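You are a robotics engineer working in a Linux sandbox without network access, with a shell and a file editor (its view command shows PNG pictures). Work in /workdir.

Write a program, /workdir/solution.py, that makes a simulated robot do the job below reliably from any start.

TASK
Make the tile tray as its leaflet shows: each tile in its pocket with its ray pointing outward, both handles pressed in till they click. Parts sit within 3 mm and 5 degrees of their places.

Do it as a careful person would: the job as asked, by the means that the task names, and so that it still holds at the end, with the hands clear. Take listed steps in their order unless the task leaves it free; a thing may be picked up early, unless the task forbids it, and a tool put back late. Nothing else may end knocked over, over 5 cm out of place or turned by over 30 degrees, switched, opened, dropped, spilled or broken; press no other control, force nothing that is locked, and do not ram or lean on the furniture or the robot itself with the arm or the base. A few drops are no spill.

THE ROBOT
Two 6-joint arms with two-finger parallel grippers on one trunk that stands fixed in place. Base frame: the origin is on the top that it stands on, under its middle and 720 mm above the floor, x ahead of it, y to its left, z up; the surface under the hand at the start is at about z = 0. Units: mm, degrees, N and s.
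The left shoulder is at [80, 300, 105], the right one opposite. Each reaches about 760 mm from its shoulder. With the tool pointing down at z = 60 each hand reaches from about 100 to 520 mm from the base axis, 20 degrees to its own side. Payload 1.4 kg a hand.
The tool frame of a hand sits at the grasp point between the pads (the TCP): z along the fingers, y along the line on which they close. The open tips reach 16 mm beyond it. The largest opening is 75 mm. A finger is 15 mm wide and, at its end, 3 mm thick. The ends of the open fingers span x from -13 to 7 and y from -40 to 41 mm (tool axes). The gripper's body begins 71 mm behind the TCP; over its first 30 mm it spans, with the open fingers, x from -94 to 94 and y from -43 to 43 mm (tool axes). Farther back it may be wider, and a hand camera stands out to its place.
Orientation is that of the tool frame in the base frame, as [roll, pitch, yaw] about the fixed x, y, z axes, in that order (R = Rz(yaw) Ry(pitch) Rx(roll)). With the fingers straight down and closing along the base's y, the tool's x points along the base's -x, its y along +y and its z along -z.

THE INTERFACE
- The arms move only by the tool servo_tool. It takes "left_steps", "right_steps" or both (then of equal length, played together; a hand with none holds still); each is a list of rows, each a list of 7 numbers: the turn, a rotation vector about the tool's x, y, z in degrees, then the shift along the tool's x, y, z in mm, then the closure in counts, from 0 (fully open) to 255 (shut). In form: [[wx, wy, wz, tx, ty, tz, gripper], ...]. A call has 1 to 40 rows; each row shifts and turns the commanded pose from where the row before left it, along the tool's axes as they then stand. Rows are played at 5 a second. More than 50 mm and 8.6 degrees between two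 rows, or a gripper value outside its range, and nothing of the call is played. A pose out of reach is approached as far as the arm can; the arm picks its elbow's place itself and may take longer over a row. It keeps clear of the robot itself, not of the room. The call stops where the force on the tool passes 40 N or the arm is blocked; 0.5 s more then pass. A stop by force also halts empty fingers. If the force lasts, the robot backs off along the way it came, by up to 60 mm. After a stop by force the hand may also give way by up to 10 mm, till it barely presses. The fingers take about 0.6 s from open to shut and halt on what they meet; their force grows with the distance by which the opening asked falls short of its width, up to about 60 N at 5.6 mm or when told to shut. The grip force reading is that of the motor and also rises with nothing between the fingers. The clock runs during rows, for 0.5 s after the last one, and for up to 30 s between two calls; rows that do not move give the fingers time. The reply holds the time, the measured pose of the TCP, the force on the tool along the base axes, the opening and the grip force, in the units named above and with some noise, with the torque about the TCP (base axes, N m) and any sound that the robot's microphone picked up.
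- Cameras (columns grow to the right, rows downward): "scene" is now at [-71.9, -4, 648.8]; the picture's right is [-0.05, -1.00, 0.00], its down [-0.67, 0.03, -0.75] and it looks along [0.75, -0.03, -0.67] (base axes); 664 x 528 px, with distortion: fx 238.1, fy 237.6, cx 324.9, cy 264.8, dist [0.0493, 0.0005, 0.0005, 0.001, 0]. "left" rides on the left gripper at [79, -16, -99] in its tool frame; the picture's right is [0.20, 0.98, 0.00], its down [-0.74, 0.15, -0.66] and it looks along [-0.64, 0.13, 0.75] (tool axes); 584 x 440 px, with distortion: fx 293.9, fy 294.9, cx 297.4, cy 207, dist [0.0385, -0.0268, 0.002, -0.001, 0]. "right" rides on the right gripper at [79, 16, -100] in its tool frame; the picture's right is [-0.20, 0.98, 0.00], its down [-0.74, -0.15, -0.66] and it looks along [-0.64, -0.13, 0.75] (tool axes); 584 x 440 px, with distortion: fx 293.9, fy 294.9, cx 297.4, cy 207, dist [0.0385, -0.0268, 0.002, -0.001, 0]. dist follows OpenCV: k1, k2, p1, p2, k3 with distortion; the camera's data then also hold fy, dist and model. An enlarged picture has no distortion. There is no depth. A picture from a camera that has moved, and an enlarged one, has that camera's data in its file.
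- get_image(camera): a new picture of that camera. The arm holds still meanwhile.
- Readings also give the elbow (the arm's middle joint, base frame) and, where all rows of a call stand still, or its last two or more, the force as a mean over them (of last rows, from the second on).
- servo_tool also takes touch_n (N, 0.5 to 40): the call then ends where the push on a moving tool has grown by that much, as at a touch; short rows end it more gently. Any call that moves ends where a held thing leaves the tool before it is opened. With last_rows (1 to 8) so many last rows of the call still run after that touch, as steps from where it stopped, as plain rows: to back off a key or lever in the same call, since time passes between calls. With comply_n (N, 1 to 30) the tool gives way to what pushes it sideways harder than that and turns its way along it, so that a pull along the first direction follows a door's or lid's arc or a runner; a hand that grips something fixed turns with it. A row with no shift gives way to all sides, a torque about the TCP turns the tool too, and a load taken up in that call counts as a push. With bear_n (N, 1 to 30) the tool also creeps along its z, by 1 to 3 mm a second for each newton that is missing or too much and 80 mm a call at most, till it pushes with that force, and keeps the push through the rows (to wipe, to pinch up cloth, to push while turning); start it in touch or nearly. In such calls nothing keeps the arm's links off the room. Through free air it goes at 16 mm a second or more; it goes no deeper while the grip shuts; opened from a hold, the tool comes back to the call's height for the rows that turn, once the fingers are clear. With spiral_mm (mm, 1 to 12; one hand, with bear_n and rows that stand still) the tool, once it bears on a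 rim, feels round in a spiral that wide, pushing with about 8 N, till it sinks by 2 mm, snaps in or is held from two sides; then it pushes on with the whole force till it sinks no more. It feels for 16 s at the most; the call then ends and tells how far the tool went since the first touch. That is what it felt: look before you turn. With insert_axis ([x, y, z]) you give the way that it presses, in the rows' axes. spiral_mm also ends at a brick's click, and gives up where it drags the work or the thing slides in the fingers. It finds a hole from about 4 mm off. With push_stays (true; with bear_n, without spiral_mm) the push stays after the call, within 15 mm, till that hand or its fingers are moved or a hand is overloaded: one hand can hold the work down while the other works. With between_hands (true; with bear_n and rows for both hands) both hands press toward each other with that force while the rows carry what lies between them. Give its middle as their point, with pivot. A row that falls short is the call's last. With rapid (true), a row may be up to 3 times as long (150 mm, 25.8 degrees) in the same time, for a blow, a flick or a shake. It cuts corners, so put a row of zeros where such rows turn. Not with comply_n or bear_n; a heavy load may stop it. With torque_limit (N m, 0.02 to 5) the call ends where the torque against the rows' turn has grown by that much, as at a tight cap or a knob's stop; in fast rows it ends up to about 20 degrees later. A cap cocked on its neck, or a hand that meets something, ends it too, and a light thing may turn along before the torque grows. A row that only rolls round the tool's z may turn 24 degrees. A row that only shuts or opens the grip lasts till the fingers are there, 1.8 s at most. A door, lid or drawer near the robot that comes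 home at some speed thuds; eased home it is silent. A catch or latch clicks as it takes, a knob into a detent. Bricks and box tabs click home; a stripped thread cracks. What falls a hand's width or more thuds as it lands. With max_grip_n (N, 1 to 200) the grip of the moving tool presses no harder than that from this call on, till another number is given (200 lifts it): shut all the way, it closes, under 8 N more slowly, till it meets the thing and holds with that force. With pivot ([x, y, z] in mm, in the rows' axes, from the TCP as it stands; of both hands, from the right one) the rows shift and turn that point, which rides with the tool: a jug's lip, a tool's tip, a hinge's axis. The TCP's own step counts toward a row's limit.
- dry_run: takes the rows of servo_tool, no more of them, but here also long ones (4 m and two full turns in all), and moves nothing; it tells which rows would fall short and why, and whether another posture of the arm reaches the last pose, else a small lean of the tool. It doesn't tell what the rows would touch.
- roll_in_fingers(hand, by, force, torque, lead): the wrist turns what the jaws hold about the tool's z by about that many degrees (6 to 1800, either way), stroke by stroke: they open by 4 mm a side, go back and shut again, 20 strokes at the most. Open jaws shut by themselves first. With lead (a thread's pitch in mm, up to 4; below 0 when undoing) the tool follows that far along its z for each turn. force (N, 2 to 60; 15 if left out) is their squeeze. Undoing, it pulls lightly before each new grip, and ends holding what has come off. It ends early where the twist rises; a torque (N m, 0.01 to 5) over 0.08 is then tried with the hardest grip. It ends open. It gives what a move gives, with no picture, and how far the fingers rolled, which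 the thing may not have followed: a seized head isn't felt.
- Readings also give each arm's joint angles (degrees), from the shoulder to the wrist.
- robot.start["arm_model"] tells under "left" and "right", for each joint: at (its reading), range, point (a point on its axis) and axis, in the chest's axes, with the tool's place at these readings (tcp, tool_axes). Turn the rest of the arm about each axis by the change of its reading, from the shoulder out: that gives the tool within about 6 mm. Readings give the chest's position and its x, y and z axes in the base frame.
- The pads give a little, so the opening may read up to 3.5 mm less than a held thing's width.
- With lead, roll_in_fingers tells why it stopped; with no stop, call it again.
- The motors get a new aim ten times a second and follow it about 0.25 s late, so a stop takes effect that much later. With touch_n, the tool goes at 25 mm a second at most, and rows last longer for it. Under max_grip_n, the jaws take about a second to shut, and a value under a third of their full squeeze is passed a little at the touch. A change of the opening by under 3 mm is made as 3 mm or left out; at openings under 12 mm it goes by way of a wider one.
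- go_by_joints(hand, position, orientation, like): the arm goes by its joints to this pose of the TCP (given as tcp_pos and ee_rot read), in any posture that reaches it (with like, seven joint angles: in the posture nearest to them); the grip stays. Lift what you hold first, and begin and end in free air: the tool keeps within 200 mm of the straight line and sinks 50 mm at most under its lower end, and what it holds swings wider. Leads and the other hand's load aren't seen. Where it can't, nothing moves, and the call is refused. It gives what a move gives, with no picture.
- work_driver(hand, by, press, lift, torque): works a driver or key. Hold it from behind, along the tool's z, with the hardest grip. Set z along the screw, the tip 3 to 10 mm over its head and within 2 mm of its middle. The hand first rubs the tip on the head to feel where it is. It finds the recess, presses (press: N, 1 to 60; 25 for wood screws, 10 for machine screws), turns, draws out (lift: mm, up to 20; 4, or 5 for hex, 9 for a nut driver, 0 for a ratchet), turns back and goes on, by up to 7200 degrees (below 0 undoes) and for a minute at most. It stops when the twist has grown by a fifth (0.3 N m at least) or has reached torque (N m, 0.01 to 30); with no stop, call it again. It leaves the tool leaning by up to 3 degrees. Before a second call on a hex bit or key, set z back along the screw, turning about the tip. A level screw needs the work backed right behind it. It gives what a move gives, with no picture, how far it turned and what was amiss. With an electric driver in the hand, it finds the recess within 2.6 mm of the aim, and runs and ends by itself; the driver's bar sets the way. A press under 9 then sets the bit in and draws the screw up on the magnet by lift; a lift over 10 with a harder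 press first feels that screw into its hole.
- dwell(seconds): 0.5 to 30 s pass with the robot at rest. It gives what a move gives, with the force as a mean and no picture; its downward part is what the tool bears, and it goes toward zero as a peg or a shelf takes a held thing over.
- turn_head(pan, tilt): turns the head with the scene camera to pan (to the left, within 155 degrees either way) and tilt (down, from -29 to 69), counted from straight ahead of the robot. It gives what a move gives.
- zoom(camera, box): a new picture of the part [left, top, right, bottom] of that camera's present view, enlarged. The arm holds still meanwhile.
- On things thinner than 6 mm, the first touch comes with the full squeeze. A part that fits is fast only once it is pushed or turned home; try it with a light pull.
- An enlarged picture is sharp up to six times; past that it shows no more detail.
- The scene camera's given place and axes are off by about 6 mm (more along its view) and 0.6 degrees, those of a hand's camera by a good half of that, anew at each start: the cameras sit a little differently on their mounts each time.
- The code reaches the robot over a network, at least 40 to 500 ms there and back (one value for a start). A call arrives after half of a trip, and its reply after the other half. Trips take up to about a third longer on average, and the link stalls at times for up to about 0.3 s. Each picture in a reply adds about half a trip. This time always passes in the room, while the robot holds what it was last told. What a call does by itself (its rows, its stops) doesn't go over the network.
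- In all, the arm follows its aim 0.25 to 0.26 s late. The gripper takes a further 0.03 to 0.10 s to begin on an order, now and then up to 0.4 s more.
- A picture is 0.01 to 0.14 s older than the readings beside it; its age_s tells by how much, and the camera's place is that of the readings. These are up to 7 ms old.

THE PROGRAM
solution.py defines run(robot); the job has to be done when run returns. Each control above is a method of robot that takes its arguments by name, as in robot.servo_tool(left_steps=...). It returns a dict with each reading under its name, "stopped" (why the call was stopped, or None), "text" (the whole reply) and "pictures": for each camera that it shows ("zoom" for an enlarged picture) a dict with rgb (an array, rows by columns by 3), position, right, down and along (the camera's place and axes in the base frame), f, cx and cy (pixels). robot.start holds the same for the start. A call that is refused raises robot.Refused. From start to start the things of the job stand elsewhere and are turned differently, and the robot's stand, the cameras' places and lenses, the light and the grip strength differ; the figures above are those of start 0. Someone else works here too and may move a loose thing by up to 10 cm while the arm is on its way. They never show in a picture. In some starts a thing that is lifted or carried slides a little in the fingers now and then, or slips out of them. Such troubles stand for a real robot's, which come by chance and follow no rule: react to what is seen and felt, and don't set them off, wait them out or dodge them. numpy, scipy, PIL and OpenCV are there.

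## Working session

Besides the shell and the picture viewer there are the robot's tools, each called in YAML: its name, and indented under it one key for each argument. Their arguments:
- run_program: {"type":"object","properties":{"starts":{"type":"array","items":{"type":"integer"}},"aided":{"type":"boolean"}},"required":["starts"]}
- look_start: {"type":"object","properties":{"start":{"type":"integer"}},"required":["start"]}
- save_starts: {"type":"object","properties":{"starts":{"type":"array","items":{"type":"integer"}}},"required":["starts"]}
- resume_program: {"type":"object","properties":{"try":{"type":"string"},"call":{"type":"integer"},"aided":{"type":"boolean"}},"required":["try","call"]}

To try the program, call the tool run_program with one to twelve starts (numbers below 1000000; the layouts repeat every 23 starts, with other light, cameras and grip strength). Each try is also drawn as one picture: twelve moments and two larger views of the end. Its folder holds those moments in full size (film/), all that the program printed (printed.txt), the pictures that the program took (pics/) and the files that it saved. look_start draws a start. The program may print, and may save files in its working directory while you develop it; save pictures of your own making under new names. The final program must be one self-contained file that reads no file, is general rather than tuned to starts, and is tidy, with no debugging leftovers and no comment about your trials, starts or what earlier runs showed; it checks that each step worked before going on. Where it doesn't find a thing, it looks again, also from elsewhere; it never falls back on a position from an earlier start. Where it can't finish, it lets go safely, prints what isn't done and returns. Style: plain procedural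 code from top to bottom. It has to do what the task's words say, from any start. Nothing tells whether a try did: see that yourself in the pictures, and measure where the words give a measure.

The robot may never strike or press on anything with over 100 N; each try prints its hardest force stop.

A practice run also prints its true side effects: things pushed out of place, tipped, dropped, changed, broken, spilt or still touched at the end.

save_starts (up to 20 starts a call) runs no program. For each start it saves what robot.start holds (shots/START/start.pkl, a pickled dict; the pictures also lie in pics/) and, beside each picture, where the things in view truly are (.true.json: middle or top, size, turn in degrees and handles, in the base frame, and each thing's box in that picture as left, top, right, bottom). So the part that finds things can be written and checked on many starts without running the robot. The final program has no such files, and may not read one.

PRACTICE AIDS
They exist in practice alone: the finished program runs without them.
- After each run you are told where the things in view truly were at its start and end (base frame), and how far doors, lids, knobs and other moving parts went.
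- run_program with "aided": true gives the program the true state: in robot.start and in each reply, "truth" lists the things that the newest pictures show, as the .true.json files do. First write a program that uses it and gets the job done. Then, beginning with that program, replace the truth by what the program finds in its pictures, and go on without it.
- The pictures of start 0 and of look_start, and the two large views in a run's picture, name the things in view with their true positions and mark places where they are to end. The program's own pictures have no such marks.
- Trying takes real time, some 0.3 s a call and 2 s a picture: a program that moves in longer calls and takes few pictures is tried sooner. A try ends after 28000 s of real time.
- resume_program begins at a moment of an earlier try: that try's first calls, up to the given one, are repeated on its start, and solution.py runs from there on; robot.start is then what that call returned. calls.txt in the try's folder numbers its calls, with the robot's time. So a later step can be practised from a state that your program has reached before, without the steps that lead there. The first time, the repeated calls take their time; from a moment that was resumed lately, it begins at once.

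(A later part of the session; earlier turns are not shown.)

```bash
cd /workdir/dev; cat p1_geo.py p2_see.py
```

```text
import cv2
import numpy as np
from numpy.linalg import inv, norm
from scipy.optimize import least_squares
from scipy.spatial.transform import Rotation


def shift(x=0.0, y=0.0, z=0.0):
    T = np.eye(4)
    T[:3, 3] = x, y, z
    return T


def turn(x=0.0, y=0.0, z=0.0):
    """The rotation with this rotation vector, in degrees."""
    T = np.eye(4)
    T[:3, :3] = cv2.Rodrigues(np.radians([x, y, z], dtype=float))[0]
    return T


def rotvec(T):
    return Rotation.from_matrix(T[:3, :3]).as_rotvec(degrees=True)


def nudge(T, d):
    """T shifted by d[:3] and turned about its own origin by d[3:], along the base axes."""
    N = turn(*d[3:]) @ T
    N[:3, 3] = T[:3, 3] + d[:3]
    return N


def gap_to(A, B):
    """The nudge that takes A to B."""
    return np.r_[B[:3, 3] - A[:3, 3], rotvec(B @ inv(A))]


def apply(T, points):
    return np.asarray(points, float) @ T[:3, :3].T + T[:3, 3]


def yaw_of(T):
    return np.degrees(np.arctan2(T[1, 0], T[0, 0]))


def tilt_of(T):
    return np.degrees(np.arccos(np.clip(T[2, 2], -1, 1)))


def make_view(pic):
    pose = shift(*pic['position'])
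    u, _, v = np.linalg.svd(np.array([pic['right'], pic['down'], pic['along']]).T)
    pose[:3, :3] = u @ v
    return dict(rgb=np.asarray(pic['rgb'], np.float32), pose=pose, dist=pic.get('dist', [0] * 5),
                hidden=np.zeros(pic['rgb'].shape[:2], np.uint8),
                f=np.array([pic['f'], pic.get('fy', pic['f'])]), c=np.array([pic['cx'], pic['cy']]))


def project(view, points):
    P = apply(inv(view['pose']), points)
    depth = np.maximum(P[..., 2], 1.0)
    x, y = np.clip(P[..., 0] / depth, -2, 2), np.clip(P[..., 1] / depth, -2, 2)
    k1, k2, p1, p2 = view['dist'][:4]
    r = np.minimum(x * x + y * y, 2.0)
    s = 1 + k1 * r + k2 * r * r
    uv = np.stack([x * s + 2 * p1 * x * y + p2 * (r + 2 * x * x), y * s + p1 * (r + 2 * y * y) + 2 * p2 * x * y], -1)
    return uv * view['f'] + view['c']


def sample(image, uv):
    uv = np.ascontiguousarray(uv, np.float32)
    return cv2.remap(image, uv, None, cv2.INTER_LINEAR, borderMode=cv2.BORDER_REPLICATE)


def shown(view, uv):
    """Which of a grid of pixels lie in the picture and clear of the hand's own fingers."""
    height, width = view['hidden'].shape
    inside = (uv > 3).all(-1) & (uv[..., 0] < width - 4) & (uv[..., 1] < height - 4)
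    return inside & (sample(view['hidden'], uv) == 0)


def strip(start, end, count, channel=0):
    """Outline samples along a prism between two cross-sections. Seen from the camera, the outside is to the right of the way from start to end."""
    start, end = (np.resize(np.array(s, float), (16, 3)) for s in (start, end))
    return [(start + (end - start) * s, end - start, channel) for s in (np.arange(count) + 0.5) / count]


def outline(strips):
    return tuple(np.array(part) for part in zip(*strips))


def blocked(view, points, boxes):
    """Which points lie behind one of the boxes (pose, half size); a box around the camera hides nothing."""
    hidden = np.zeros(len(points), bool)
    for pose, half in boxes:
        eye = apply(inv(pose), view['pose'][:3, 3])
        ray = apply(inv(pose), points) - eye + 1e-9
        a, b = (-np.array(half) - eye) / ray, (np.array(half) - eye) / ray
        near, far = np.minimum(a, b).max(1), np.maximum(a, b).min(1)
        hidden |= (near < far) & (near < 1) & (near > 0)
    return hidden


def silhouette(view, model, pose, boxes):
    """The visible outline points of a model: in its own frame, in the picture, their outward normals and channels."""
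    sections, ways, channel = model
    uv = project(view, apply(pose, sections))
    along = project(view, apply(pose, sections.mean(1) + 0.01 * ways.mean(1))) - project(view, apply(pose, sections.mean(1)))
    pick = np.arange(len(uv)), (uv[..., 1] * along[:, :1] - uv[..., 0] * along[:, 1:]).argmax(1)
    points, uv = sections[pick], uv[pick]
    along = project(view, apply(pose, points + 0.01 * ways[pick])) - uv
    normal = along[:, ::-1] * [-1, 1] / (norm(along, axis=1, keepdims=True) + 1e-9)
    seen = shown(view, uv[None])[0] & ~blocked(view, apply(pose, points), boxes)
    return points[seen], uv[seen], normal[seen], channel[seen]


def find_edges(images, uv, normal, channel, reach):
    """For each outline point: how far along its normal the nearest strong edge lies (pixels), and its strength."""
    steps = np.arange(-int(reach) - 2, int(reach) + 3)
    slope = np.zeros((len(uv), len(steps) - 2))
    for k in np.unique(channel):
        mine = channel == k
        profile = sample(images[k], uv[mine, None] + steps[:, None] * normal[mine, None])
        drop = profile[:, :-2] - profile[:, 2:]
        slope[mine] = norm(drop, axis=2) if drop.ndim == 3 else drop
    peak = (slope[:, 1:-1] >= slope[:, :-2]) & (slope[:, 1:-1] > slope[:, 2:])
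    best = (peak * np.maximum(slope[:, 1:-1], 0) / (1 + (steps[2:-2] / reach) ** 2)).argmax(1)
    a, b, c = (slope[np.arange(len(uv)), best + i] for i in range(3))
    found = peak[np.arange(len(uv)), best] & (b > 0)
    return steps[best + 2] + found * 0.5 * (c - a) / np.maximum(2 * b - a - c, 1e-6), b * found


def fit(views, model, pose, reaches, spread=(10, 10, 10, 5, 5, 5), boxes=lambda pose: (), slack=(0.01, 0.01)):
    """Move a model's outline onto the edges of the views, given as (view, feature images).

    Each round looks for edges within one of the reaches (mm). The spread says how far off the pose may be, the slack
    by how much all edges of a channel may seem to lie outside the model. Returns the pose and the share of points on an edge."""
    guess, prior = pose, np.diag(1 / np.r_[spread, slack] ** 2)
    for reach in reaches:
        rows, misses, weights, widths = [], [], [], []
        for view, images in views:
            points, uv, normal, channel = silhouette(view, model, pose, boxes(pose))
            if len(points) < 4:
                continue
            scale = view['f'][0] / norm(apply(pose, points) - view['pose'][:3, 3], axis=1)
            width = max(reach * scale.mean(), 1.5)
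            miss, strength = find_edges(images, uv, normal, channel, width)
            moved = project(view, np.array([apply(nudge(pose, d), points) for d in np.eye(6) * 0.01]))
            rows.append(np.c_[((moved - uv) * normal).sum(2).T * 100, np.eye(2)[channel] * scale[:, None]])
            misses.append(miss)
            weights.append(np.clip(strength, 0, 1) ** 2)
            widths.append(np.full(len(miss), width))
        if not rows:
            return guess, 0.0
        J, miss, weight, width = (np.concatenate(v) for v in (rows, misses, weights, widths))
        step = np.zeros(8)
        for tight in (1.0, 0.5, 0.3, 0.3):
            w = weight / (1 + ((miss - J @ step) / (tight * width)) ** 2) ** 2 / (0.5 * width) ** 2
            step = np.linalg.solve(J.T @ (J * w[:, None]) + prior, J.T @ (w * miss) + prior @ np.r_[gap_to(pose, guess), 0, 0])
        pose = nudge(pose, step[:6])
    return pose, np.mean((np.abs(miss - J @ step) < 0.6 * width) & (weight > 0.2))


def slide(view, images, model, pose, reach, boxes=()):
    """The pose shifted across the view, by up to reach mm, to where its outline meets the most edges."""
    points, uv, normal, channel = silhouette(view, model, pose, boxes)
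    if len(points) < 4:
        return pose
    depth = apply(inv(view['pose']), apply(pose, points))[:, 2].mean()
    pixel = view['f'][0] / depth
    grid = np.stack(np.meshgrid(*[np.arange(-reach, reach + 1, 1.5)] * 2), -1).reshape(-1, 2)
    score = np.zeros(len(grid))
    for k in np.unique(channel):
        soft = cv2.GaussianBlur(images[k], (0, 0), max(0.8 * pixel, 0.7))
        at, way = uv[channel == k] + grid[:, None] * pixel, normal[channel == k] * max(1.2 * pixel, 1)
        drop = sample(soft, at - way) - sample(soft, at + way)
        score += np.clip(norm(drop, axis=2) if drop.ndim == 3 else drop, -1.5, 1.5).sum(1)
    return shift(*(view['pose'][:3, :2] @ grid[score.argmax()])) @ pose
```

```bash
cd /workdir/dev; cat p3_parts.py
```

```text
POCKETS = {'yellow': (0, 0), 'blue': (1, 0), 'orange': (-1, 0), 'green': (0, 1), 'pink': (0, -1),
           'teal': (1, 1), 'purple': (1, -1), 'white': (-1, 1), 'red': (-1, -1)}
BODY_COLOURS = {'yellow': (0.95, 0.44, 0.05), 'blue': (0.18, 0.39, 0.70), 'orange': (0.96, 0.48, 0.09),
                'green': (0.24, 0.56, 0.25), 'pink': (1.00, 0.58, 0.65), 'teal': (0.07, 0.52, 0.48),
                'purple': (0.47, 0.25, 0.57), 'white': (1.00, 0.96, 0.86), 'red': (0.82, 0.18, 0.14)}
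PITCH = 53.0
TRAY_TOP = 24.0
TILE_PROUD = 5.4
BAR, BAR_ROUND, POST_X = (48, 6, 6), 2.6, 36
POST = ((-7, 3.8), (-26.5, 5.45), (-28.5, 2.9), (-33, 2.9))
HANDLE_ROLLS = (0, 180, 65, 90, 115, -65, -90, -115)
RINGS = (3.5, 7.8, 11.0, 15.7, 19.2)
RAYS = {1: [(-23, 24), (-14.0, 24), (-20.5, 12.7), (20.2, 0), (-20.5, -12.7), (-14.0, -24), (-23, -24)],
        2: [(-24, -10.0), (16.4, 16.4), (-10.0, -24), (-24, -24)]}


def kind_of(name):
    """0 for the middle tile, 1 for an edge tile, 2 for a corner tile."""
    return int(np.abs(POCKETS[name]).sum())


def ray_turn(name):
    """From a tile's own frame (its top face, lying as in the finished tray) to the frame of its pattern."""
    x, y = POCKETS[name]
    return turn(z=np.degrees(np.arctan2(y, x)) - 45 * (kind_of(name) == 2))


def circle(x, y, z, radius, count, channel, outward=True):
    strips = []
    for angle in np.arange(count) * 360 / count:
        Q = shift(x, y, z) @ turn(z=angle)
        ends = apply(Q, [(radius, -0.1, 0)]), apply(Q, [(radius, 0.1, 0)])
        strips += strip(*(ends if outward else ends[::-1]), 1, channel)
    return strips


def rail(quarter, section, start, end, count):
    """Outline along y of a cross-section given in x and z, turned by so many quarter turns."""
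    return strip(*(apply(turn(z=90 * quarter), [(x, y, z) for x, z in section]) for y in (start, end)), count)


def tray_outline():
    strips = []
    for k in range(4):
        far, wide = (114, 91) if k % 2 else (91, 114)
        strips += rail(k, [(far, 0), (far, -14)], 34 - wide, wide - 34, 24)
        for mid in (-PITCH, 0, PITCH):
            strips += rail(k, [(77.9, 0), (77.9, -4.6)], mid + 22, mid - 22, 7)
            strips += rail(k, [(28.2, -4.6), (28.2, -2), (26.5, -0.3)], mid - 22, mid + 22, 7)
            strips += rail(k, [(24.8, -4.6), (24.8, -2), (26.5, -0.3)], mid + 22, mid - 22, 7)
        strips += circle(36 * (-1) ** k, 98 * (-1) ** (k // 2), 0, 3.4, 12, 0)
    return outline(strips)


def tile_outline(kind):
    edge = [(23.3 + 0.7 * np.cos(a), z + 0.7 * np.sin(a) * s) for z, s in ((-0.7, 1), (-9.3, -1)) for a in (0, 0.5, 1, 1.57)]
    strips = [s for k in range(4) for s in rail(k, edge, -21, 21, 18) + rail(k, [(23.6, -0.3)], -21, 21, 12)]
    if kind == 0:
        for i, radius in enumerate(RINGS[1:]):
            strips += circle(0, 0, 0, radius, 14, 1, i % 2 == 0)
    else:
        for a, b in zip(RAYS[kind], RAYS[kind][1:]):
            a, b = np.r_[a, 0], np.r_[b, 0]
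            if max(abs(a + b)) < 46.5:
                strips += strip([b + 0.1 * (a - b)], [a + 0.1 * (b - a)], int(norm(b - a) / 2.2), 1)
    return outline(strips)


def tile_pattern(kind):
    """A tile's face at 1 mm a pixel, x along the columns: +1 where it is yellow, -1 where it must not be."""
    x, y = np.meshgrid(np.arange(-32.0, 33), np.arange(-32.0, 33))
    edge = np.maximum(abs(x), abs(y))
    if kind == 0:
        yellow = np.searchsorted(RINGS, np.hypot(x, y)) % 2
    else:
        yellow = cv2.fillPoly(np.zeros(x.shape, np.uint8), [np.int32((np.array(RAYS[kind]) + 32) * 16)], 1, shift=4)
    return np.where(edge <= 23, 2.0 * yellow - 1, -0.5 * (edge > 25) * (edge < 29)).astype(np.float32)


def finger_outline(gap):
    strips = []
    for side in (1, -1):
        for a, b, count in (((7, 5.8, -2), (7, 2.85, 14.5), 14), ((6.9, 2.1, 15.7), (6.9, 0.5, 15.7), 3),
                            ((5.5, 0, 16), (-2.6, 0, 16), 8), ((-5.4, 0, 14.5), (-16.5, 0, 2), 14)):
            strips += strip(*[[(x, side * (gap / 2 + y), z)] for x, y, z in (a, b)[::side]], count)
    return outline(strips)


def handle_outline():
    """The handle's frame lies in the middle of its bar, x along the bar and the pins towards -z."""
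    angles = np.radians([90 * k + a for k in range(4) for a in (0, 30, 60, 90)])
    corners = np.repeat([(1, 1), (-1, 1), (-1, -1), (1, -1)], 4, 0)
    across, lengthwise = (corners * (np.array(half) - BAR_ROUND) + BAR_ROUND * np.c_[np.cos(angles), np.sin(angles)]
                          for half in (BAR[1:], BAR[:2]))
    prisms = [([np.insert(across, 0, x, 1) for x in (-43, 43)], 22, 0)]
    prisms += [([np.insert(lengthwise, axis, d, 1) for d in (-3, 3)], 4, 0) for axis in (1, 2)]
    angles = np.arange(16) * np.pi / 8
    for x in (-POST_X, POST_X):
        rings = [np.c_[x + r * np.cos(angles), r * np.sin(angles), np.full(16, z)] for z, r in POST]
        prisms += [(rings[:2], 9, 1), (rings[2:], 3, 1)]
    return outline([s for (a, b), count, channel in prisms for s in strip(a, b, count, channel) + strip(b, a, count, channel)])


TRAY = tray_outline()
HANDLE = handle_outline()
TILES = [tile_outline(kind) for kind in range(3)]
PATTERNS = [tile_pattern(kind) for kind in range(3)]


def ramp(value, start, end):
    return np.clip((value - start) / (end - start), 0, 1)


def features(view, name):
    """Pictures derived from a view: in some a clear edge is a step of about one, others say from 0 to 1 what is there."""
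    if name not in view:
        rgb = cv2.GaussianBlur(view['rgb'], (0, 0), 0.8)
        r, g, b = rgb.transpose(2, 0, 1)
        top = rgb.max(2) + 4
        level = cv2.GaussianBlur(top, (0, 0), 6) + 6
        brass = (g - b) / (r + g + 8) * 20
        view[name] = {
            'dark': lambda: -(r + g) / level * 3.5,
            'black': lambda: -top / level * 10,
            'colour': lambda: rgb / level[..., None] * 9,
            'tint': lambda: np.dstack([(rgb - rgb.mean(2, keepdims=True)) * 16, rgb.mean(2) * 4]) / level[..., None],
            'yellow': lambda: np.maximum(np.minimum(r, g) - b, 0) / level * 8,
            'green': lambda: g / level * 14,
            'brass': lambda: brass,
            'is yellow': lambda: ramp((np.minimum(r, g) - b) / top, 0.45, 0.6),
            'is brass': lambda: ramp(brass, 4.0, 4.9) * ramp(g / (r + 1), 0.4, 0.46),
            'is wood': lambda: ramp(brass, 1.2, 1.9) * ramp(brass, 5.4, 4.6) * ramp(g / (r + 1), 0.95, 0.87),
            'is dark': lambda: ramp(top / np.median(top), 0.85, 0.7),
            'is white': lambda: ramp(top / np.median(top), 1.05, 1.25) * ramp(rgb.min(2) / top, 0.65, 0.75),
        }[name]()
    return view[name]


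def plan_view(view, image, low, high, z, step):
    """An image as seen from above on the level z; x runs along the columns. Also tells what the view shows of it."""
    x, y = np.meshgrid(np.arange(low[0], high[0], step), np.arange(low[1], high[1], step))
    uv = project(view, np.dstack([x, y, np.full(x.shape, z)]))
    return sample(image, uv), shown(view, uv)


def tile_guesses(view, kind, near, radius):
    """Poses, level and leaning, at which a tile's pattern matches the yellow near a point; the best come first."""
    step, size = 1.0, 81
    low = np.array(near[:2]) - radius - step * (size // 2)
    area = low, 2 * np.array(near[:2]) - low + 1, near[2], step
    yellow, seen = plan_view(view, features(view, 'is yellow'), *area)
    if kind == 0:
        green, _ = plan_view(view, view['rgb'][..., 1], *area)
        yellow += np.clip(8 * (green / (cv2.GaussianBlur(green, (0, 0), 3) + 1) - 1), -1, 1)
    yellow = cv2.GaussianBlur(np.where(seen, yellow, 0.25).astype(np.float32), (0, 0), 0.8)
    sight = near - view['pose'][:3, 3]
    flatten = np.c_[np.eye(2), -sight[:2] / sight[2]]
    guesses = []
    for lean in [np.eye(4)] + [turn(15 * np.cos(a), 15 * np.sin(a)) for a in np.arange(8) * np.pi / 4]:
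        turned = []
        for yaw in range(0, 360 if kind else 90, 10):
            R = lean @ turn(z=yaw)
            A = flatten @ R[:3, :2] / step
            T = cv2.warpAffine(PATTERNS[kind], np.c_[A, size // 2 - A @ [32, 32]], (size, size))
            T = np.where(T > 0, T / T[T > 0].sum(), -T / T[T < 0].sum())
            _, score, _, at = cv2.minMaxLoc(cv2.matchTemplate(yellow, T, cv2.TM_CCORR))
            turned.append((score, shift(*(low + step * (np.array(at) + size // 2)), near[2]) @ R))
        guesses.append(max(turned, key=lambda g: g[0]))
    guesses = guesses[:1] + sorted(guesses[1:], key=lambda g: -g[0])[:3]
    return [pose for score, pose in guesses if score > 0.35]


def tile_face(view, kind, pose, boxes):
    """The colours that a view shows on a tile's face at a pose of its pattern: where it should be yellow, and elsewhere."""
    y, x = np.nonzero(abs(cv2.blur(PATTERNS[kind], (3, 3))) > 0.95)
    points = apply(pose, np.c_[x - 32, y - 32, 0 * x])
    uv = project(view, points)[None]
    seen = shown(view, uv)[0] & ~blocked(view, points, boxes)
    rgb, ray = sample(view['rgb'], uv)[0], PATTERNS[kind][y, x] > 0
    return rgb[seen & ray], rgb[seen & ~ray]


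def yellowness(rgb):
    return (rgb[:, :2].min(1) - rgb[:, 2]) / (rgb.max(1) + 4)


def tile_images(view, kind):
    """The features for a tile's edges and for its pattern; the rings of the middle tile are sharpest in the green channel."""
    return [features(view, 'tint'), features(view, 'yellow' if kind else 'green')]


def fit_tile(view, kind, guesses, spread, boxes=(), reaches=(3, 2, 1.5, 1, 0.7, 0.5)):
    """The best fit of a tile's pattern from these guesses, as its quality (2 at best) and its pose."""
    found = [(0.0, None)]
    for guess in guesses:
        pose, share = fit([(view, tile_images(view, kind))], TILES[kind], guess, reaches, spread, lambda _: boxes, (0.03, 0.3))
        ray, body = tile_face(view, kind, pose, boxes)
        if min(len(ray), len(body)) > 80:
            rgb = np.vstack([ray, body])
            match = np.corrcoef(yellowness(rgb) if kind else rgb[:, 1], np.arange(len(rgb)) < len(ray))[0, 1]
            found.append((share + match if min(share, match) > 0.5 else 0.0, pose))
    return max(found, key=lambda tile: tile[0])


def tile_name(view, kind, pose, boxes):
    """The tile of a kind whose colours a view shows at a pose of its pattern, or None."""
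    ray, body = tile_face(view, kind, pose, boxes)
    hue = np.median(body, 0) / (norm(np.median(body, 0)) + 1)
    off, name = min((norm(hue - np.divide(colour, norm(colour))), name)
                    for name, colour in BODY_COLOURS.items() if kind_of(name) == kind)
    return name if off < 0.3 and np.percentile(yellowness(ray), 75) > 0.4 else None


def find_tile(view, kind, near, radius, spread, boxes=(), guesses=()):
    """The best tile of a kind near a point, as (quality, name, pose), or None."""
    quality, pose = fit_tile(view, kind, [*guesses, *tile_guesses(view, kind, np.array(near, float), radius)], spread, boxes)
    name = tile_name(view, kind, pose, boxes) if quality else None
    return (quality, name, pose @ inv(ray_turn(name))) if name else None


def back_project(view, uv, z):
    """The point on the level z that a pixel shows."""
    ray = view['pose'][:3, :3] @ np.r_[(uv - view['c']) / view['f'], 1]
    return view['pose'][:3, 3] + ray * (z - view['pose'][2, 3]) / min(ray[2], -1e-3)


def corners(box):
    pose, half = box
    return apply(pose, np.array(np.meshgrid(*[(-1, 1)] * 3)).reshape(3, -1).T * half)


def cover(view, bodies):
    """A mask of the convex bodies, each given by its points."""
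    mask = np.zeros(view['rgb'].shape[:2], np.uint8)
    for points in bodies:
        cv2.fillConvexPoly(mask, cv2.convexHull(np.int32(np.round(project(view, points)))), 1)
    return mask


def over_tray(point):
    return (abs(apply(inv(room['tray']), point)[:2]) < (91, 114)).all()


def spots(view, mask, smallest, largest):
    """Where the patches of a mask lie whose area, in square mm, is in this range; the largest comes first."""
    _, _, stats, middles = cv2.connectedComponentsWithStats(mask.astype(np.uint8))
    found = []
    for area, uv in zip(stats[1:, cv2.CC_STAT_AREA], middles[1:]):
        point = back_project(view, uv, TRAY_TOP + 10)
        point = point if over_tray(point) else back_project(view, uv, 18)
        area = area * (norm(point - view['pose'][:3, 3]) / view['f'][0]) ** 2
        if smallest < area < largest:
            found.append((area, point))
    return [point for _, point in sorted(found, key=lambda f: -f[0])]


def fit_handle(views, pose, reaches, spread, boxes=()):
    """Fit a handle's pose. Returns it with the quality of the match, which is about 2 at best."""
    pose, share = fit([(view, [features(view, 'colour'), features(view, 'brass')]) for view in views], HANDLE, pose,
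                      reaches, spread, lambda at: [(at, (46, 4.5, 4.5)), *boxes], (0.3, 0.3))
    return pose, share + handle_face(views, pose, boxes)


def handle_face(views, pose, boxes=()):
    """How well the views show brass at the posts and wood at the bar of a handle at this pose, from 0 to 1."""
    posts = apply(pose, [(x, 0, z) for x in (-POST_X, POST_X) for z in np.arange(-8, -27, -2)])
    bar = apply(pose, [(x, 0, 0) for x in np.arange(-45, 46, 5)])
    brass, wood = [], []
    for view in views:
        for points, hiding, feature, found in ((posts, [(pose, BAR)], 'is brass', brass), (bar, [], 'is wood', wood)):
            uv = project(view, points)
            seen = shown(view, uv[None])[0] & ~blocked(view, points, [*hiding, *boxes])
            found += list(sample(features(view, feature), uv[None])[0][seen])
    return (np.mean(brass) if len(brass) > 2 else 0.7) * np.mean(wood) if len(wood) > 3 else 0.0


def handle_guesses(view, near, radius, boxes):
    """Poses of handles that put their posts on two brass patches near a point, those that match best first."""
    brass = (features(view, 'is brass') > 0.5) & (cover(view, map(corners, boxes)) + view['hidden'] == 0)
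    posts = [point for point in spots(view, brass, 25, 420) if norm(point[:2] - near[:2]) < radius + 50]
    guesses = []
    for i, a in enumerate(posts):
        for b in posts[:i]:
            if 56 < norm(b - a) < 90:
                middle = shift(*(a + b) / 2) @ turn(z=np.degrees(np.arctan2(*(b - a)[1::-1])))
                poses = [middle @ turn(x=roll) @ shift(z=19) for roll in HANDLE_ROLLS]
                scored = sorted(((handle_face([view], pose), pose) for pose in poses), key=lambda g: -g[0])
                guesses += [guess for guess in scored[:6] if guess[0] > 0.3]
    return [pose for _, pose in sorted(guesses, key=lambda g: -g[0])]


def find_handles(views, guesses, boxes):
    """The distinct handles that fit the views from these guesses, as (quality, pose), the best first."""
    found = []
    for guess in guesses:
        pose, _ = fit_handle(views, guess, (5, 4, 3), (8, 8, 8, 12, 12, 12), boxes)
        pose, quality = fit_handle(views, pose, (2, 1.5, 1, 0.7), (6, 6, 6, 8, 8, 8), boxes)
        if quality > 1.15:
            found.append((quality, pose))
    return distinct(found)


def posts_middle(pose):
    return apply(pose, (0, 0, -19))


def distinct(handles):
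    kept = []
    for quality, pose in sorted(handles, key=lambda h: -h[0]):
        if all(norm(posts_middle(pose) - posts_middle(other)) > 25 for _, other in kept):
            kept.append((quality, pose))
    return kept


def find_shape(views, feature, z, rectangles, yaws, avoid=None):
    """The pose on the level z at which rectangles (x, y, half x, half y, weight) best match a feature, and the score."""
    step, low, high, size = 4, (-100, -850), (950, 900), 131
    total = count = 0
    for view in views:
        image, seen = plan_view(view, features(view, feature), low, high, z, step)
        total, count = total + (image - 0.5) * seen, count + seen
    plan = (total / np.maximum(count, 1)).astype(np.float32)
    if avoid is not None:
        cv2.fillConvexPoly(plan, cv2.convexHull(np.int32((corners(avoid)[:, :2] - low) / step)), -0.5)
    grid = np.dstack([*np.meshgrid(*[(np.arange(size) - size // 2) * step] * 2), np.zeros((size, size))])
    found = []
    for yaw in yaws:
        x, y, _ = apply(turn(z=-yaw), grid).transpose(2, 0, 1)
        pattern = np.zeros((size, size), np.float32)
        for cx, cy, dx, dy, weight in rectangles:
            pattern[(abs(x - cx) < dx) & (abs(y - cy) < dy)] = weight
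        _, score, _, at = cv2.minMaxLoc(cv2.matchTemplate(plan, pattern / abs(pattern).sum() * 2, cv2.TM_CCORR))
        found.append((shift(*(low + step * (np.array(at) + size // 2)), z) @ turn(z=yaw), score))
    return max(found, key=lambda f: f[1])


def pocket(name):
    """A tile's place in the tray's frame."""
    return shift(*np.multiply(POCKETS[name], PITCH), TILE_PROUD)


def filled_tray(names):
    """The outline of the tray and of the patterns on the named tiles in it."""
    strips = list(zip(*TRAY))
    for name in names:
        T = shift(z=0.1) @ pocket(name) @ ray_turn(name)
        strips += [(apply(T, section), way @ T[:3, :3].T, 1) for section, way, channel in zip(*TILES[kind_of(name)]) if channel]
    return outline(strips)


def fit_tray(view, pose, tiles, boxes):
    """The tray's pose, a few mm from the given one at most, and the share of its outline that matches. The tiles in it
    help to find it, and the boxes that hide it move along with it."""
    pair, model = (view, [features(view, 'dark'), features(view, 'yellow')]), filled_tray(tiles)

    def hiding(at):
        return [(at @ inv(pose) @ box, half) for box, half in boxes]

    guesses = [pose] + [slide(*pair, model, guess, 9, hiding(guess)) for guess in (shift(z=dz) @ pose for dz in (0, -4, 4))]
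    seen, share = max((fit([pair], model, guess, (3, 2, 1.5, 1.2), (3, 3, 3, 0.15, 0.15, 0.15), hiding, (0.01, 0.3))
                       for guess in guesses), key=lambda found: found[1])
    return fit([pair], TRAY, seen, (1.5, 1, 0.7, 0.7), (2, 2, 2, 0.4, 0.4, 0.4), hiding)[0], share


def find_tray(view, pose, boxes=()):
    """The pose of a tray that may be centimetres and degrees from the given one, and the share of its outline that matches."""
    pair, best = (view, [features(view, 'dark')]), (pose, 0.0)
    for dz, yaw in [(dz, yaw) for yaw in (0, -3, 3) for dz in (0, -10, 10)]:
        guess = slide(*pair, TRAY, nudge(pose, np.array([0, 0, dz, 0, 0, yaw])), 24, boxes)
        best = max(best, fit([pair], TRAY, guess, (8, 6, 4, 3, 2, 1.5, 1, 1), boxes=lambda _: boxes), key=lambda f: f[1])
        if best[1] > 0.75:
            break
    return best
```

```bash
cd /workdir/dev; cat p4_arm.py p5_survey.py
```

```text
SIDES = {'left': 1, 'right': -1}
LOW, HIGH = np.array([-145, -88, 2, -88, -88, -118]), np.array([145, 118, 175, 88, 88, 118])
FRICTION = np.array([0.2, 0.38, 0.33, 0.22, 0.26, 0.23])
WIDEST = 74.9
FINGER = np.array([(16, -4.1, 2.6), (2, -17, 5.1), (-10, -29, 8.5), (-40, -66, 24), (-66, -94, 34)])
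BODY = ((shift(-44, 0, -86), (51, 50, 16)), (shift(82, 0, -106), (20, 34, 20)), (shift(-44, 0, -190), (48, 48, 50)))

link = {}
arms = {}


def shoulder(hand):
    return np.array([60, 300 * SIDES[hand], 105.1])


def forward(hand, q):
    """The tool's pose at these joint angles: swing, shoulder, elbow, wrist pitch, wrist lean and roll."""
    return (shift(*shoulder(hand)) @ turn(z=q[0]) @ shift(20) @ turn(y=q[1]) @ shift(z=264) @ turn(y=q[2] - 90)
            @ shift(245, 0, 60) @ turn(y=q[3] - 90) @ shift(z=-74) @ turn(x=q[4]) @ turn(z=q[5])
            @ shift(-44, 0, -166.3) @ turn(y=180))


def inverse(hand, T, longest=516):
    """The joint angles for a tool pose, which is drawn in if it takes more than the longest span from shoulder to wrist."""
    wrist = apply(T, (-44, 0, -166.3)) - shoulder(hand)
    swing = np.degrees(np.arctan2(wrist[1], wrist[0]))
    R = turn(z=-swing) @ T @ turn(y=180)
    pitch, lean, roll = np.arctan2(R[0, 2], R[2, 2]), -np.arcsin(np.clip(R[1, 2], -1, 1)), np.arctan2(R[1, 0], R[1, 1])
    out, up = np.hypot(*wrist[:2]) - 20 + 74 * np.sin(pitch), wrist[2] + 74 * np.cos(pitch)
    upper, fore = 264, np.hypot(245, 60)
    span = np.clip(np.hypot(out, up), 20, longest)
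    raised = np.arctan2(out, up) - np.arccos((upper ** 2 + span ** 2 - fore ** 2) / (2 * upper * span))
    elbow = np.pi - np.arccos((upper ** 2 + fore ** 2 - span ** 2) / (2 * upper * fore)) + np.arctan2(60, 245)
    return np.r_[swing, np.degrees([raised, elbow, pitch - raised - elbow + np.pi, lean, roll])]


def pose_at(hand, q):
    """The tool's true pose at these joint readings, as far as the arm's errors are known."""
    error = arms[hand]['error']
    return shift(*error[6:9]) @ forward(hand, q + error[:6])


def joints_for(hand, T):
    error = arms[hand]['error']
    return inverse(hand, shift(*-error[6:9]) @ T, 511) - error[:6]


def margin(hand, T):
    """By how many degrees a tool pose is within the arm's range; a stretched elbow and nearness to the foot count too."""
    q = joints_for(hand, T)
    tool_out, camera_out = norm(apply(T, [(0, 0, 0), (79, 0, -99)])[:, :2] - shoulder(hand)[:2], axis=1)
    return min((q - LOW).min(), (HIGH - q).min(), q[2] + arms[hand]['error'][2] - 33, tool_out - 132, camera_out - 86)


def read_pose(hand):
    T = shift(*link['reply'][hand + '_tcp_pos'])
    T[:3, :3] = Rotation.from_euler('xyz', link['reply'][hand + '_ee_rot'], degrees=True).as_matrix()
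    return T


def joints(hand):
    return inverse(hand, read_pose(hand))


def tool(hand):
    return pose_at(hand, joints(hand))


def finger_gap(hand):
    return link['reply'][hand + '_finger_gap']


def take_stock(hand):
    """Go on from the measured pose."""
    arms[hand].update(aim=read_pose(hand), goal=joints(hand), lead=np.zeros(6), bias=np.zeros(6))


def restate(hand):
    """Command the measured pose outright, so that the next steps start from a known one."""
    take_stock(hand)
    reply = link['reply']
    try:
        link['reply'] = link['robot'].go_by_joints(hand=hand, position=reply[hand + '_tcp_pos'], orientation=reply[hand + '_ee_rot'],
                                                   like=reply[hand + '_joint angles'])
    except link['robot'].Refused:
        pass


def connect(robot):
    link.update(robot=robot, reply=robot.start, heard='')
    for hand in SIDES:
        arms[hand] = dict(error=np.zeros(12), mount=np.eye(4), opening=WIDEST, holds=None,
                          camera=inv(read_pose(hand)) @ make_view(robot.start['pictures'][hand])['pose'])
        take_stock(hand)


def send(hand, steps, **options):
    """Play steps, each a move in the tool's frame. Returns whether they all were played."""
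    closure = float(np.clip(255 * (1 - arms[hand]['opening'] / WIDEST), 0, 255))
    rows = [[*map(float, rotvec(step)), *map(float, step[:3, 3]), closure] for step in steps]
    for first in range(0, len(rows), 40):
        try:
            reply = link['reply'] = link['robot'].servo_tool(**{hand + '_steps': rows[first:first + 40]}, **options)
            link['heard'] += ''.join(line for line in reply['text'].splitlines() if line.startswith('heard'))
            played = not reply['stopped'] and 'out of reach' not in reply['text']
        except link['robot'].Refused:
            played = False
        if not played:
            for each in SIDES:
                restate(each)
            return False
    return True


def play(hand, path, learn=0.6):
    """Run the arm along joint angles. Each joint is led by its friction and by its lag, which is learnt from the moves
    through free air. Returns whether the arm got to the end."""
    arm, steps = arms[hand], []
    for q in [*path, path[-1]]:
        arm['lead'] = np.where(abs(q - arm['goal']) > 0.02, FRICTION * np.sign(q - arm['goal']), arm['lead'])
        led = np.clip(q + arm['lead'] + arm['bias'], LOW + 0.5, HIGH - 0.5)
        steps.append(inv(arm['aim']) @ forward(hand, led))
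        arm.update(aim=forward(hand, led), goal=q)
    if not send(hand, steps):
        return False
    if learn and abs(led - joints(hand)).max() > 4:
        restate(hand)
        return False
    arm['bias'] = np.clip(arm['bias'] + learn * (arm['goal'] - joints(hand)), -2, 2)
    return True


def set_grip(hand, opening):
    arms[hand]['opening'] = opening
    send(hand, [np.eye(4)])


def leg(hand, start, end, pace):
    """Joint angles from one set to another, easing in and out, with the tool going about pace mm a row at most."""
    probes = [forward(hand, start + (end - start) * s) for s in (0, 0.25, 0.5, 0.75, 1)]
    gaps = np.array([gap_to(a, b) for a, b in zip(probes, probes[1:])])
    length = 4 * max(norm(gaps[:, :3], axis=1).max() / pace, norm(gaps[:, 3:], axis=1).max() / 6.5)
    speeds = np.ones(int(np.ceil(length)) + 1)
    speeds[[0, -1]] = 0.5
    return [start + (end - start) * s for s in np.cumsum(speeds) / speeds.sum()]


def straight(hand, start, end, pace):
    """Joint angles that take the tool along a straight line from one pose to another."""
    gap = gap_to(start, end)
    count = int(np.ceil(max(norm(gap[:3]) / pace, norm(gap[3:]) / 5, 1)))
    return [joints_for(hand, nudge(start, gap * s)) for s in np.arange(1, count + 1) / count]


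def glide(hand, *poses, pace=10, learn=0.6):
    """Move the tool in straight lines through poses."""
    poses = [pose_at(hand, arms[hand]['goal']), *poses]
    return play(hand, [q for a, b in zip(poses, poses[1:]) for q in straight(hand, a, b, pace)], learn)


def settle(hand, T, tolerance, back=(0, 0, 14)):
    """Bring the tool to a pose within a tolerance (mm). As the joints stick on small steps, each try backs off by the
    given vector and comes in again the same way. Returns False if the arm is stopped."""
    q, behind = joints_for(hand, T), shift(*back) @ T
    run_up = joints_for(hand, behind) - q
    run_up = np.maximum(abs(run_up), 1.2) * np.where(abs(run_up) < 0.15, (1, -1, 1, 1, -1, 1), np.sign(run_up))
    for learn in (0.8, 0.6, 0.5, 0.4, 0.4, 0.4, 0.4, 0.4):
        path = straight(hand, pose_at(hand, arms[hand]['goal']), behind, 12)
        if not play(hand, path + [q + run_up * share for share in (1, 0.65, 0.3, 0)], learn):
            return False
        off = gap_to(T, tool(hand))
        if norm(off[:2]) < tolerance and abs(off[2]) < 1.5 and norm(off[3:]) < max(tolerance, 0.8):
            break
    return True


def finger_rings(opening):
    """Cross-sections of both fingers in the tool's frame, from the tips back."""
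    return np.array([[[(x, side * (opening / 2 + y), z) for x, y in ((7, 0), (7, thick), (back, min(thick, 6)), (back, 0))]
                      for z, back, thick in FINGER] for side in (1, -1)])


def hand_points(opening):
    rings = finger_rings(opening)
    rings = np.concatenate([rings, (rings[:, :, :2] + rings[:, :, :1:-1]) / 2], 2)
    between = [rings[:, :-1] + (rings[:, 1:] - rings[:, :-1]) * s for s in (0, 0.33, 0.67)]
    return np.vstack([np.reshape(between, (-1, 3)), rings[:, -1].reshape(-1, 3), *map(corners, BODY)])


def look(hand, at=None, radius=0):
    """A view from a hand's camera; with a point given, enlarged to show that radius around it."""
    arm = arms[hand]
    if at is None:
        view = make_view(link['robot'].get_image(camera=hand)['pictures'][hand])
    else:
        lens = dict(make_view(link['robot'].start['pictures'][hand]), pose=tool(hand) @ arm['mount'] @ arm['camera'])
        size = np.array(lens['rgb'].shape[1::-1])
        half = np.clip(lens['f'][0] * radius / apply(inv(lens['pose']), at)[2], 40, size[1] / 2 - 1) * size / size[1]
        middle = np.clip(project(lens, at), half, size - half)
        box = [int(v) for v in (*(middle - half), *(middle + half))]
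        view = make_view(link['robot'].zoom(camera=hand, box=box)['pictures']['zoom'])
    view.update(hand=hand, joints=joints(hand), gap=finger_gap(hand), camera=inv(read_pose(hand)) @ view['pose'])
    return place_view(view)


def place_view(view):
    """Set a hand's view where the calibrated arm puts it, and mask the hand's own fingers."""
    hand = view['hand']
    view['pose'] = arms[hand]['mount'] @ view['camera']
    rings = finger_rings(view['gap'])
    mask = cover(view, [rings[side, i:i + 2].reshape(-1, 3) for side in (0, 1) for i in range(4)] + [corners(BODY[0])])
    view['hidden'] = cv2.dilate(mask, np.ones((int(view['f'][0] / 45),) * 2))
    view['pose'] = pose_at(hand, view['joints']) @ view['pose']
    return view


room = {}
parts = {}
placed = set()
HANDLES = ('first handle', 'second handle')
HEAD_TURNS = ((12, 54), (42, 47), (-28, 52))


def part_boxes(name, pose):
    if name in POCKETS:
        return [(pose @ shift(z=-5), (24, 24, 5))]
    return [(pose, BAR)] + [(pose @ shift(x, 0, -21), (5, 5, 15)) for x in (-POST_X, POST_X)]


def loose_boxes(skip=(), grow=0.0):
    return [(at, np.add(half, (grow, grow, 0))) for name, pose in parts.items() if name not in skip
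            for at, half in part_boxes(name, pose)]


def work_board():
    return room['tray'] @ shift(45, 98, -19), (155, 225, 5)


def tray_box(pose):
    return pose @ shift(z=-7), (91, 114, 7)


def obstacles(skip=()):
    """Boxes, as (pose, half size), for all that a hand could meet."""
    tray = room['tray']
    boxes = [(shift(z=-50), (2000, 2000, 50)), work_board(), tray_box(tray),
             (tray @ shift(z=-9), (100, 123, 5)), (room['leaflet'] @ turn(y=20) @ shift(10, 0, 140), (10, 215, 145))]
    boxes += [(tray @ shift(160, y, -8.5), (11.5, 47.5, 5.5)) for y in (83, -57)]
    boxes += [(shift(650, edge + side * 100), (400, 100, 1000)) for edge, side in zip(room['table edges'], (-1, 1))]
    if 'parts board' in room:
        boxes.append((room['parts board'] @ shift(z=-5), (150, 150, 5)))
    return boxes + loose_boxes(skip)


def table_edges(views):
    """How far the table reaches to the right and to the left. Furniture stands beyond."""
    plans = [plan_view(view, view['rgb'], (380, -900), (680, 1000), 0, 5) for view in views]
    hues = np.concatenate([rgb / (norm(rgb, axis=2, keepdims=True) + 1) for rgb, _ in plans], 1)
    seen = np.hstack([seen for _, seen in plans])
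    cloth = np.median(hues[seen & (hues[..., 0] < np.percentile(hues[seen, 0], 40))], 0)
    rows = np.nonzero((seen & (norm(hues - cloth, axis=2) < 0.04)).sum(1) > np.maximum(0.3 * seen.sum(1), 8))[0]
    return -900 + 5 * rows.min(), -900 + 5 * rows.max()


def map_room(views):
    """Find the tray, the table, the parts board and the leaflet. The level tray also corrects the head camera's pose.
    Returns whether the views show the tray."""
    frame = [(0, 0, 103, 126, -1), (0, 0, 91, 114, 1), (0, 0, 78, 78, -0.5)]
    guess, _ = find_shape(views, 'is dark', TRAY_TOP, frame, range(-30, 31, 5))
    view = min(views, key=lambda view: norm(project(view, guess[:3, 3]) - view['c']))
    seen, share = find_tray(view, guess)
    if share < 0.5:
        return False
    room['tray'] = shift(*guess[:2, 3], TRAY_TOP) @ turn(z=rotvec(seen)[2])
    room['head fix'] = inv(view['pose']) @ room['tray'] @ inv(seen) @ view['pose']
    for view in views:
        view['pose'] = view['pose'] @ room['head fix']
    room['table edges'] = table_edges(views)
    board, score = find_shape(views, 'is wood', 10, [(0, 0, 170, 170, -1), (0, 0, 150, 150, 1), (0, 0, 130, 130, 0.2)],
                              range(-44, 46, 2), work_board())
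    if score > 0.3:
        room['parts board'] = board
    room['leaflet'], _ = find_shape(views, 'is white', 0, [(0, 0, 24, 240, -1), (12, 0, 12, 210, 1)], range(-30, 31, 2))
    return True


def on_table(point):
    """Whether a point seen on the table is in front of the leaflet's picture and within the arms' range."""
    x, y, _ = apply(inv(room['leaflet']), point)
    return (x < 0 or abs(y) > 290) and 100 < point[0] < 680 and room['table edges'][0] < point[1] < room['table edges'][1]


def find_parts(views, known=()):
    """The tiles, by name, and the handles that views show apart from the known boxes, each as (quality, pose)."""
    tiles, handles = {}, []
    for view in views:
        boxes = list(known)
        yellow = (features(view, 'is yellow') > 0.5) & (cover(view, map(corners, boxes)) + view['hidden'] == 0)
        for point in filter(on_table, spots(view, yellow, 120, 2600)):
            if not blocked(view, point[None] - (0, 0, 25), boxes)[0]:
                found = [tile for tile in (find_tile(view, kind, point, 18, (6, 6, 5, 8, 8, 10)) for kind in range(3)) if tile]
                if found:
                    quality, name, pose = max(found, key=lambda tile: tile[0])
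                    boxes.append((pose @ shift(z=-5), (25, 25, 6)))
                    tiles[name] = max(tiles.get(name, (0, None)), (quality, pose), key=lambda tile: tile[0])
        guesses = [pose for pose in handle_guesses(view, np.zeros(2), 1000, boxes) if on_table(pose[:3, 3])]
        handles += find_handles([view], guesses[:30], boxes)
    return tiles, distinct(handles)
```

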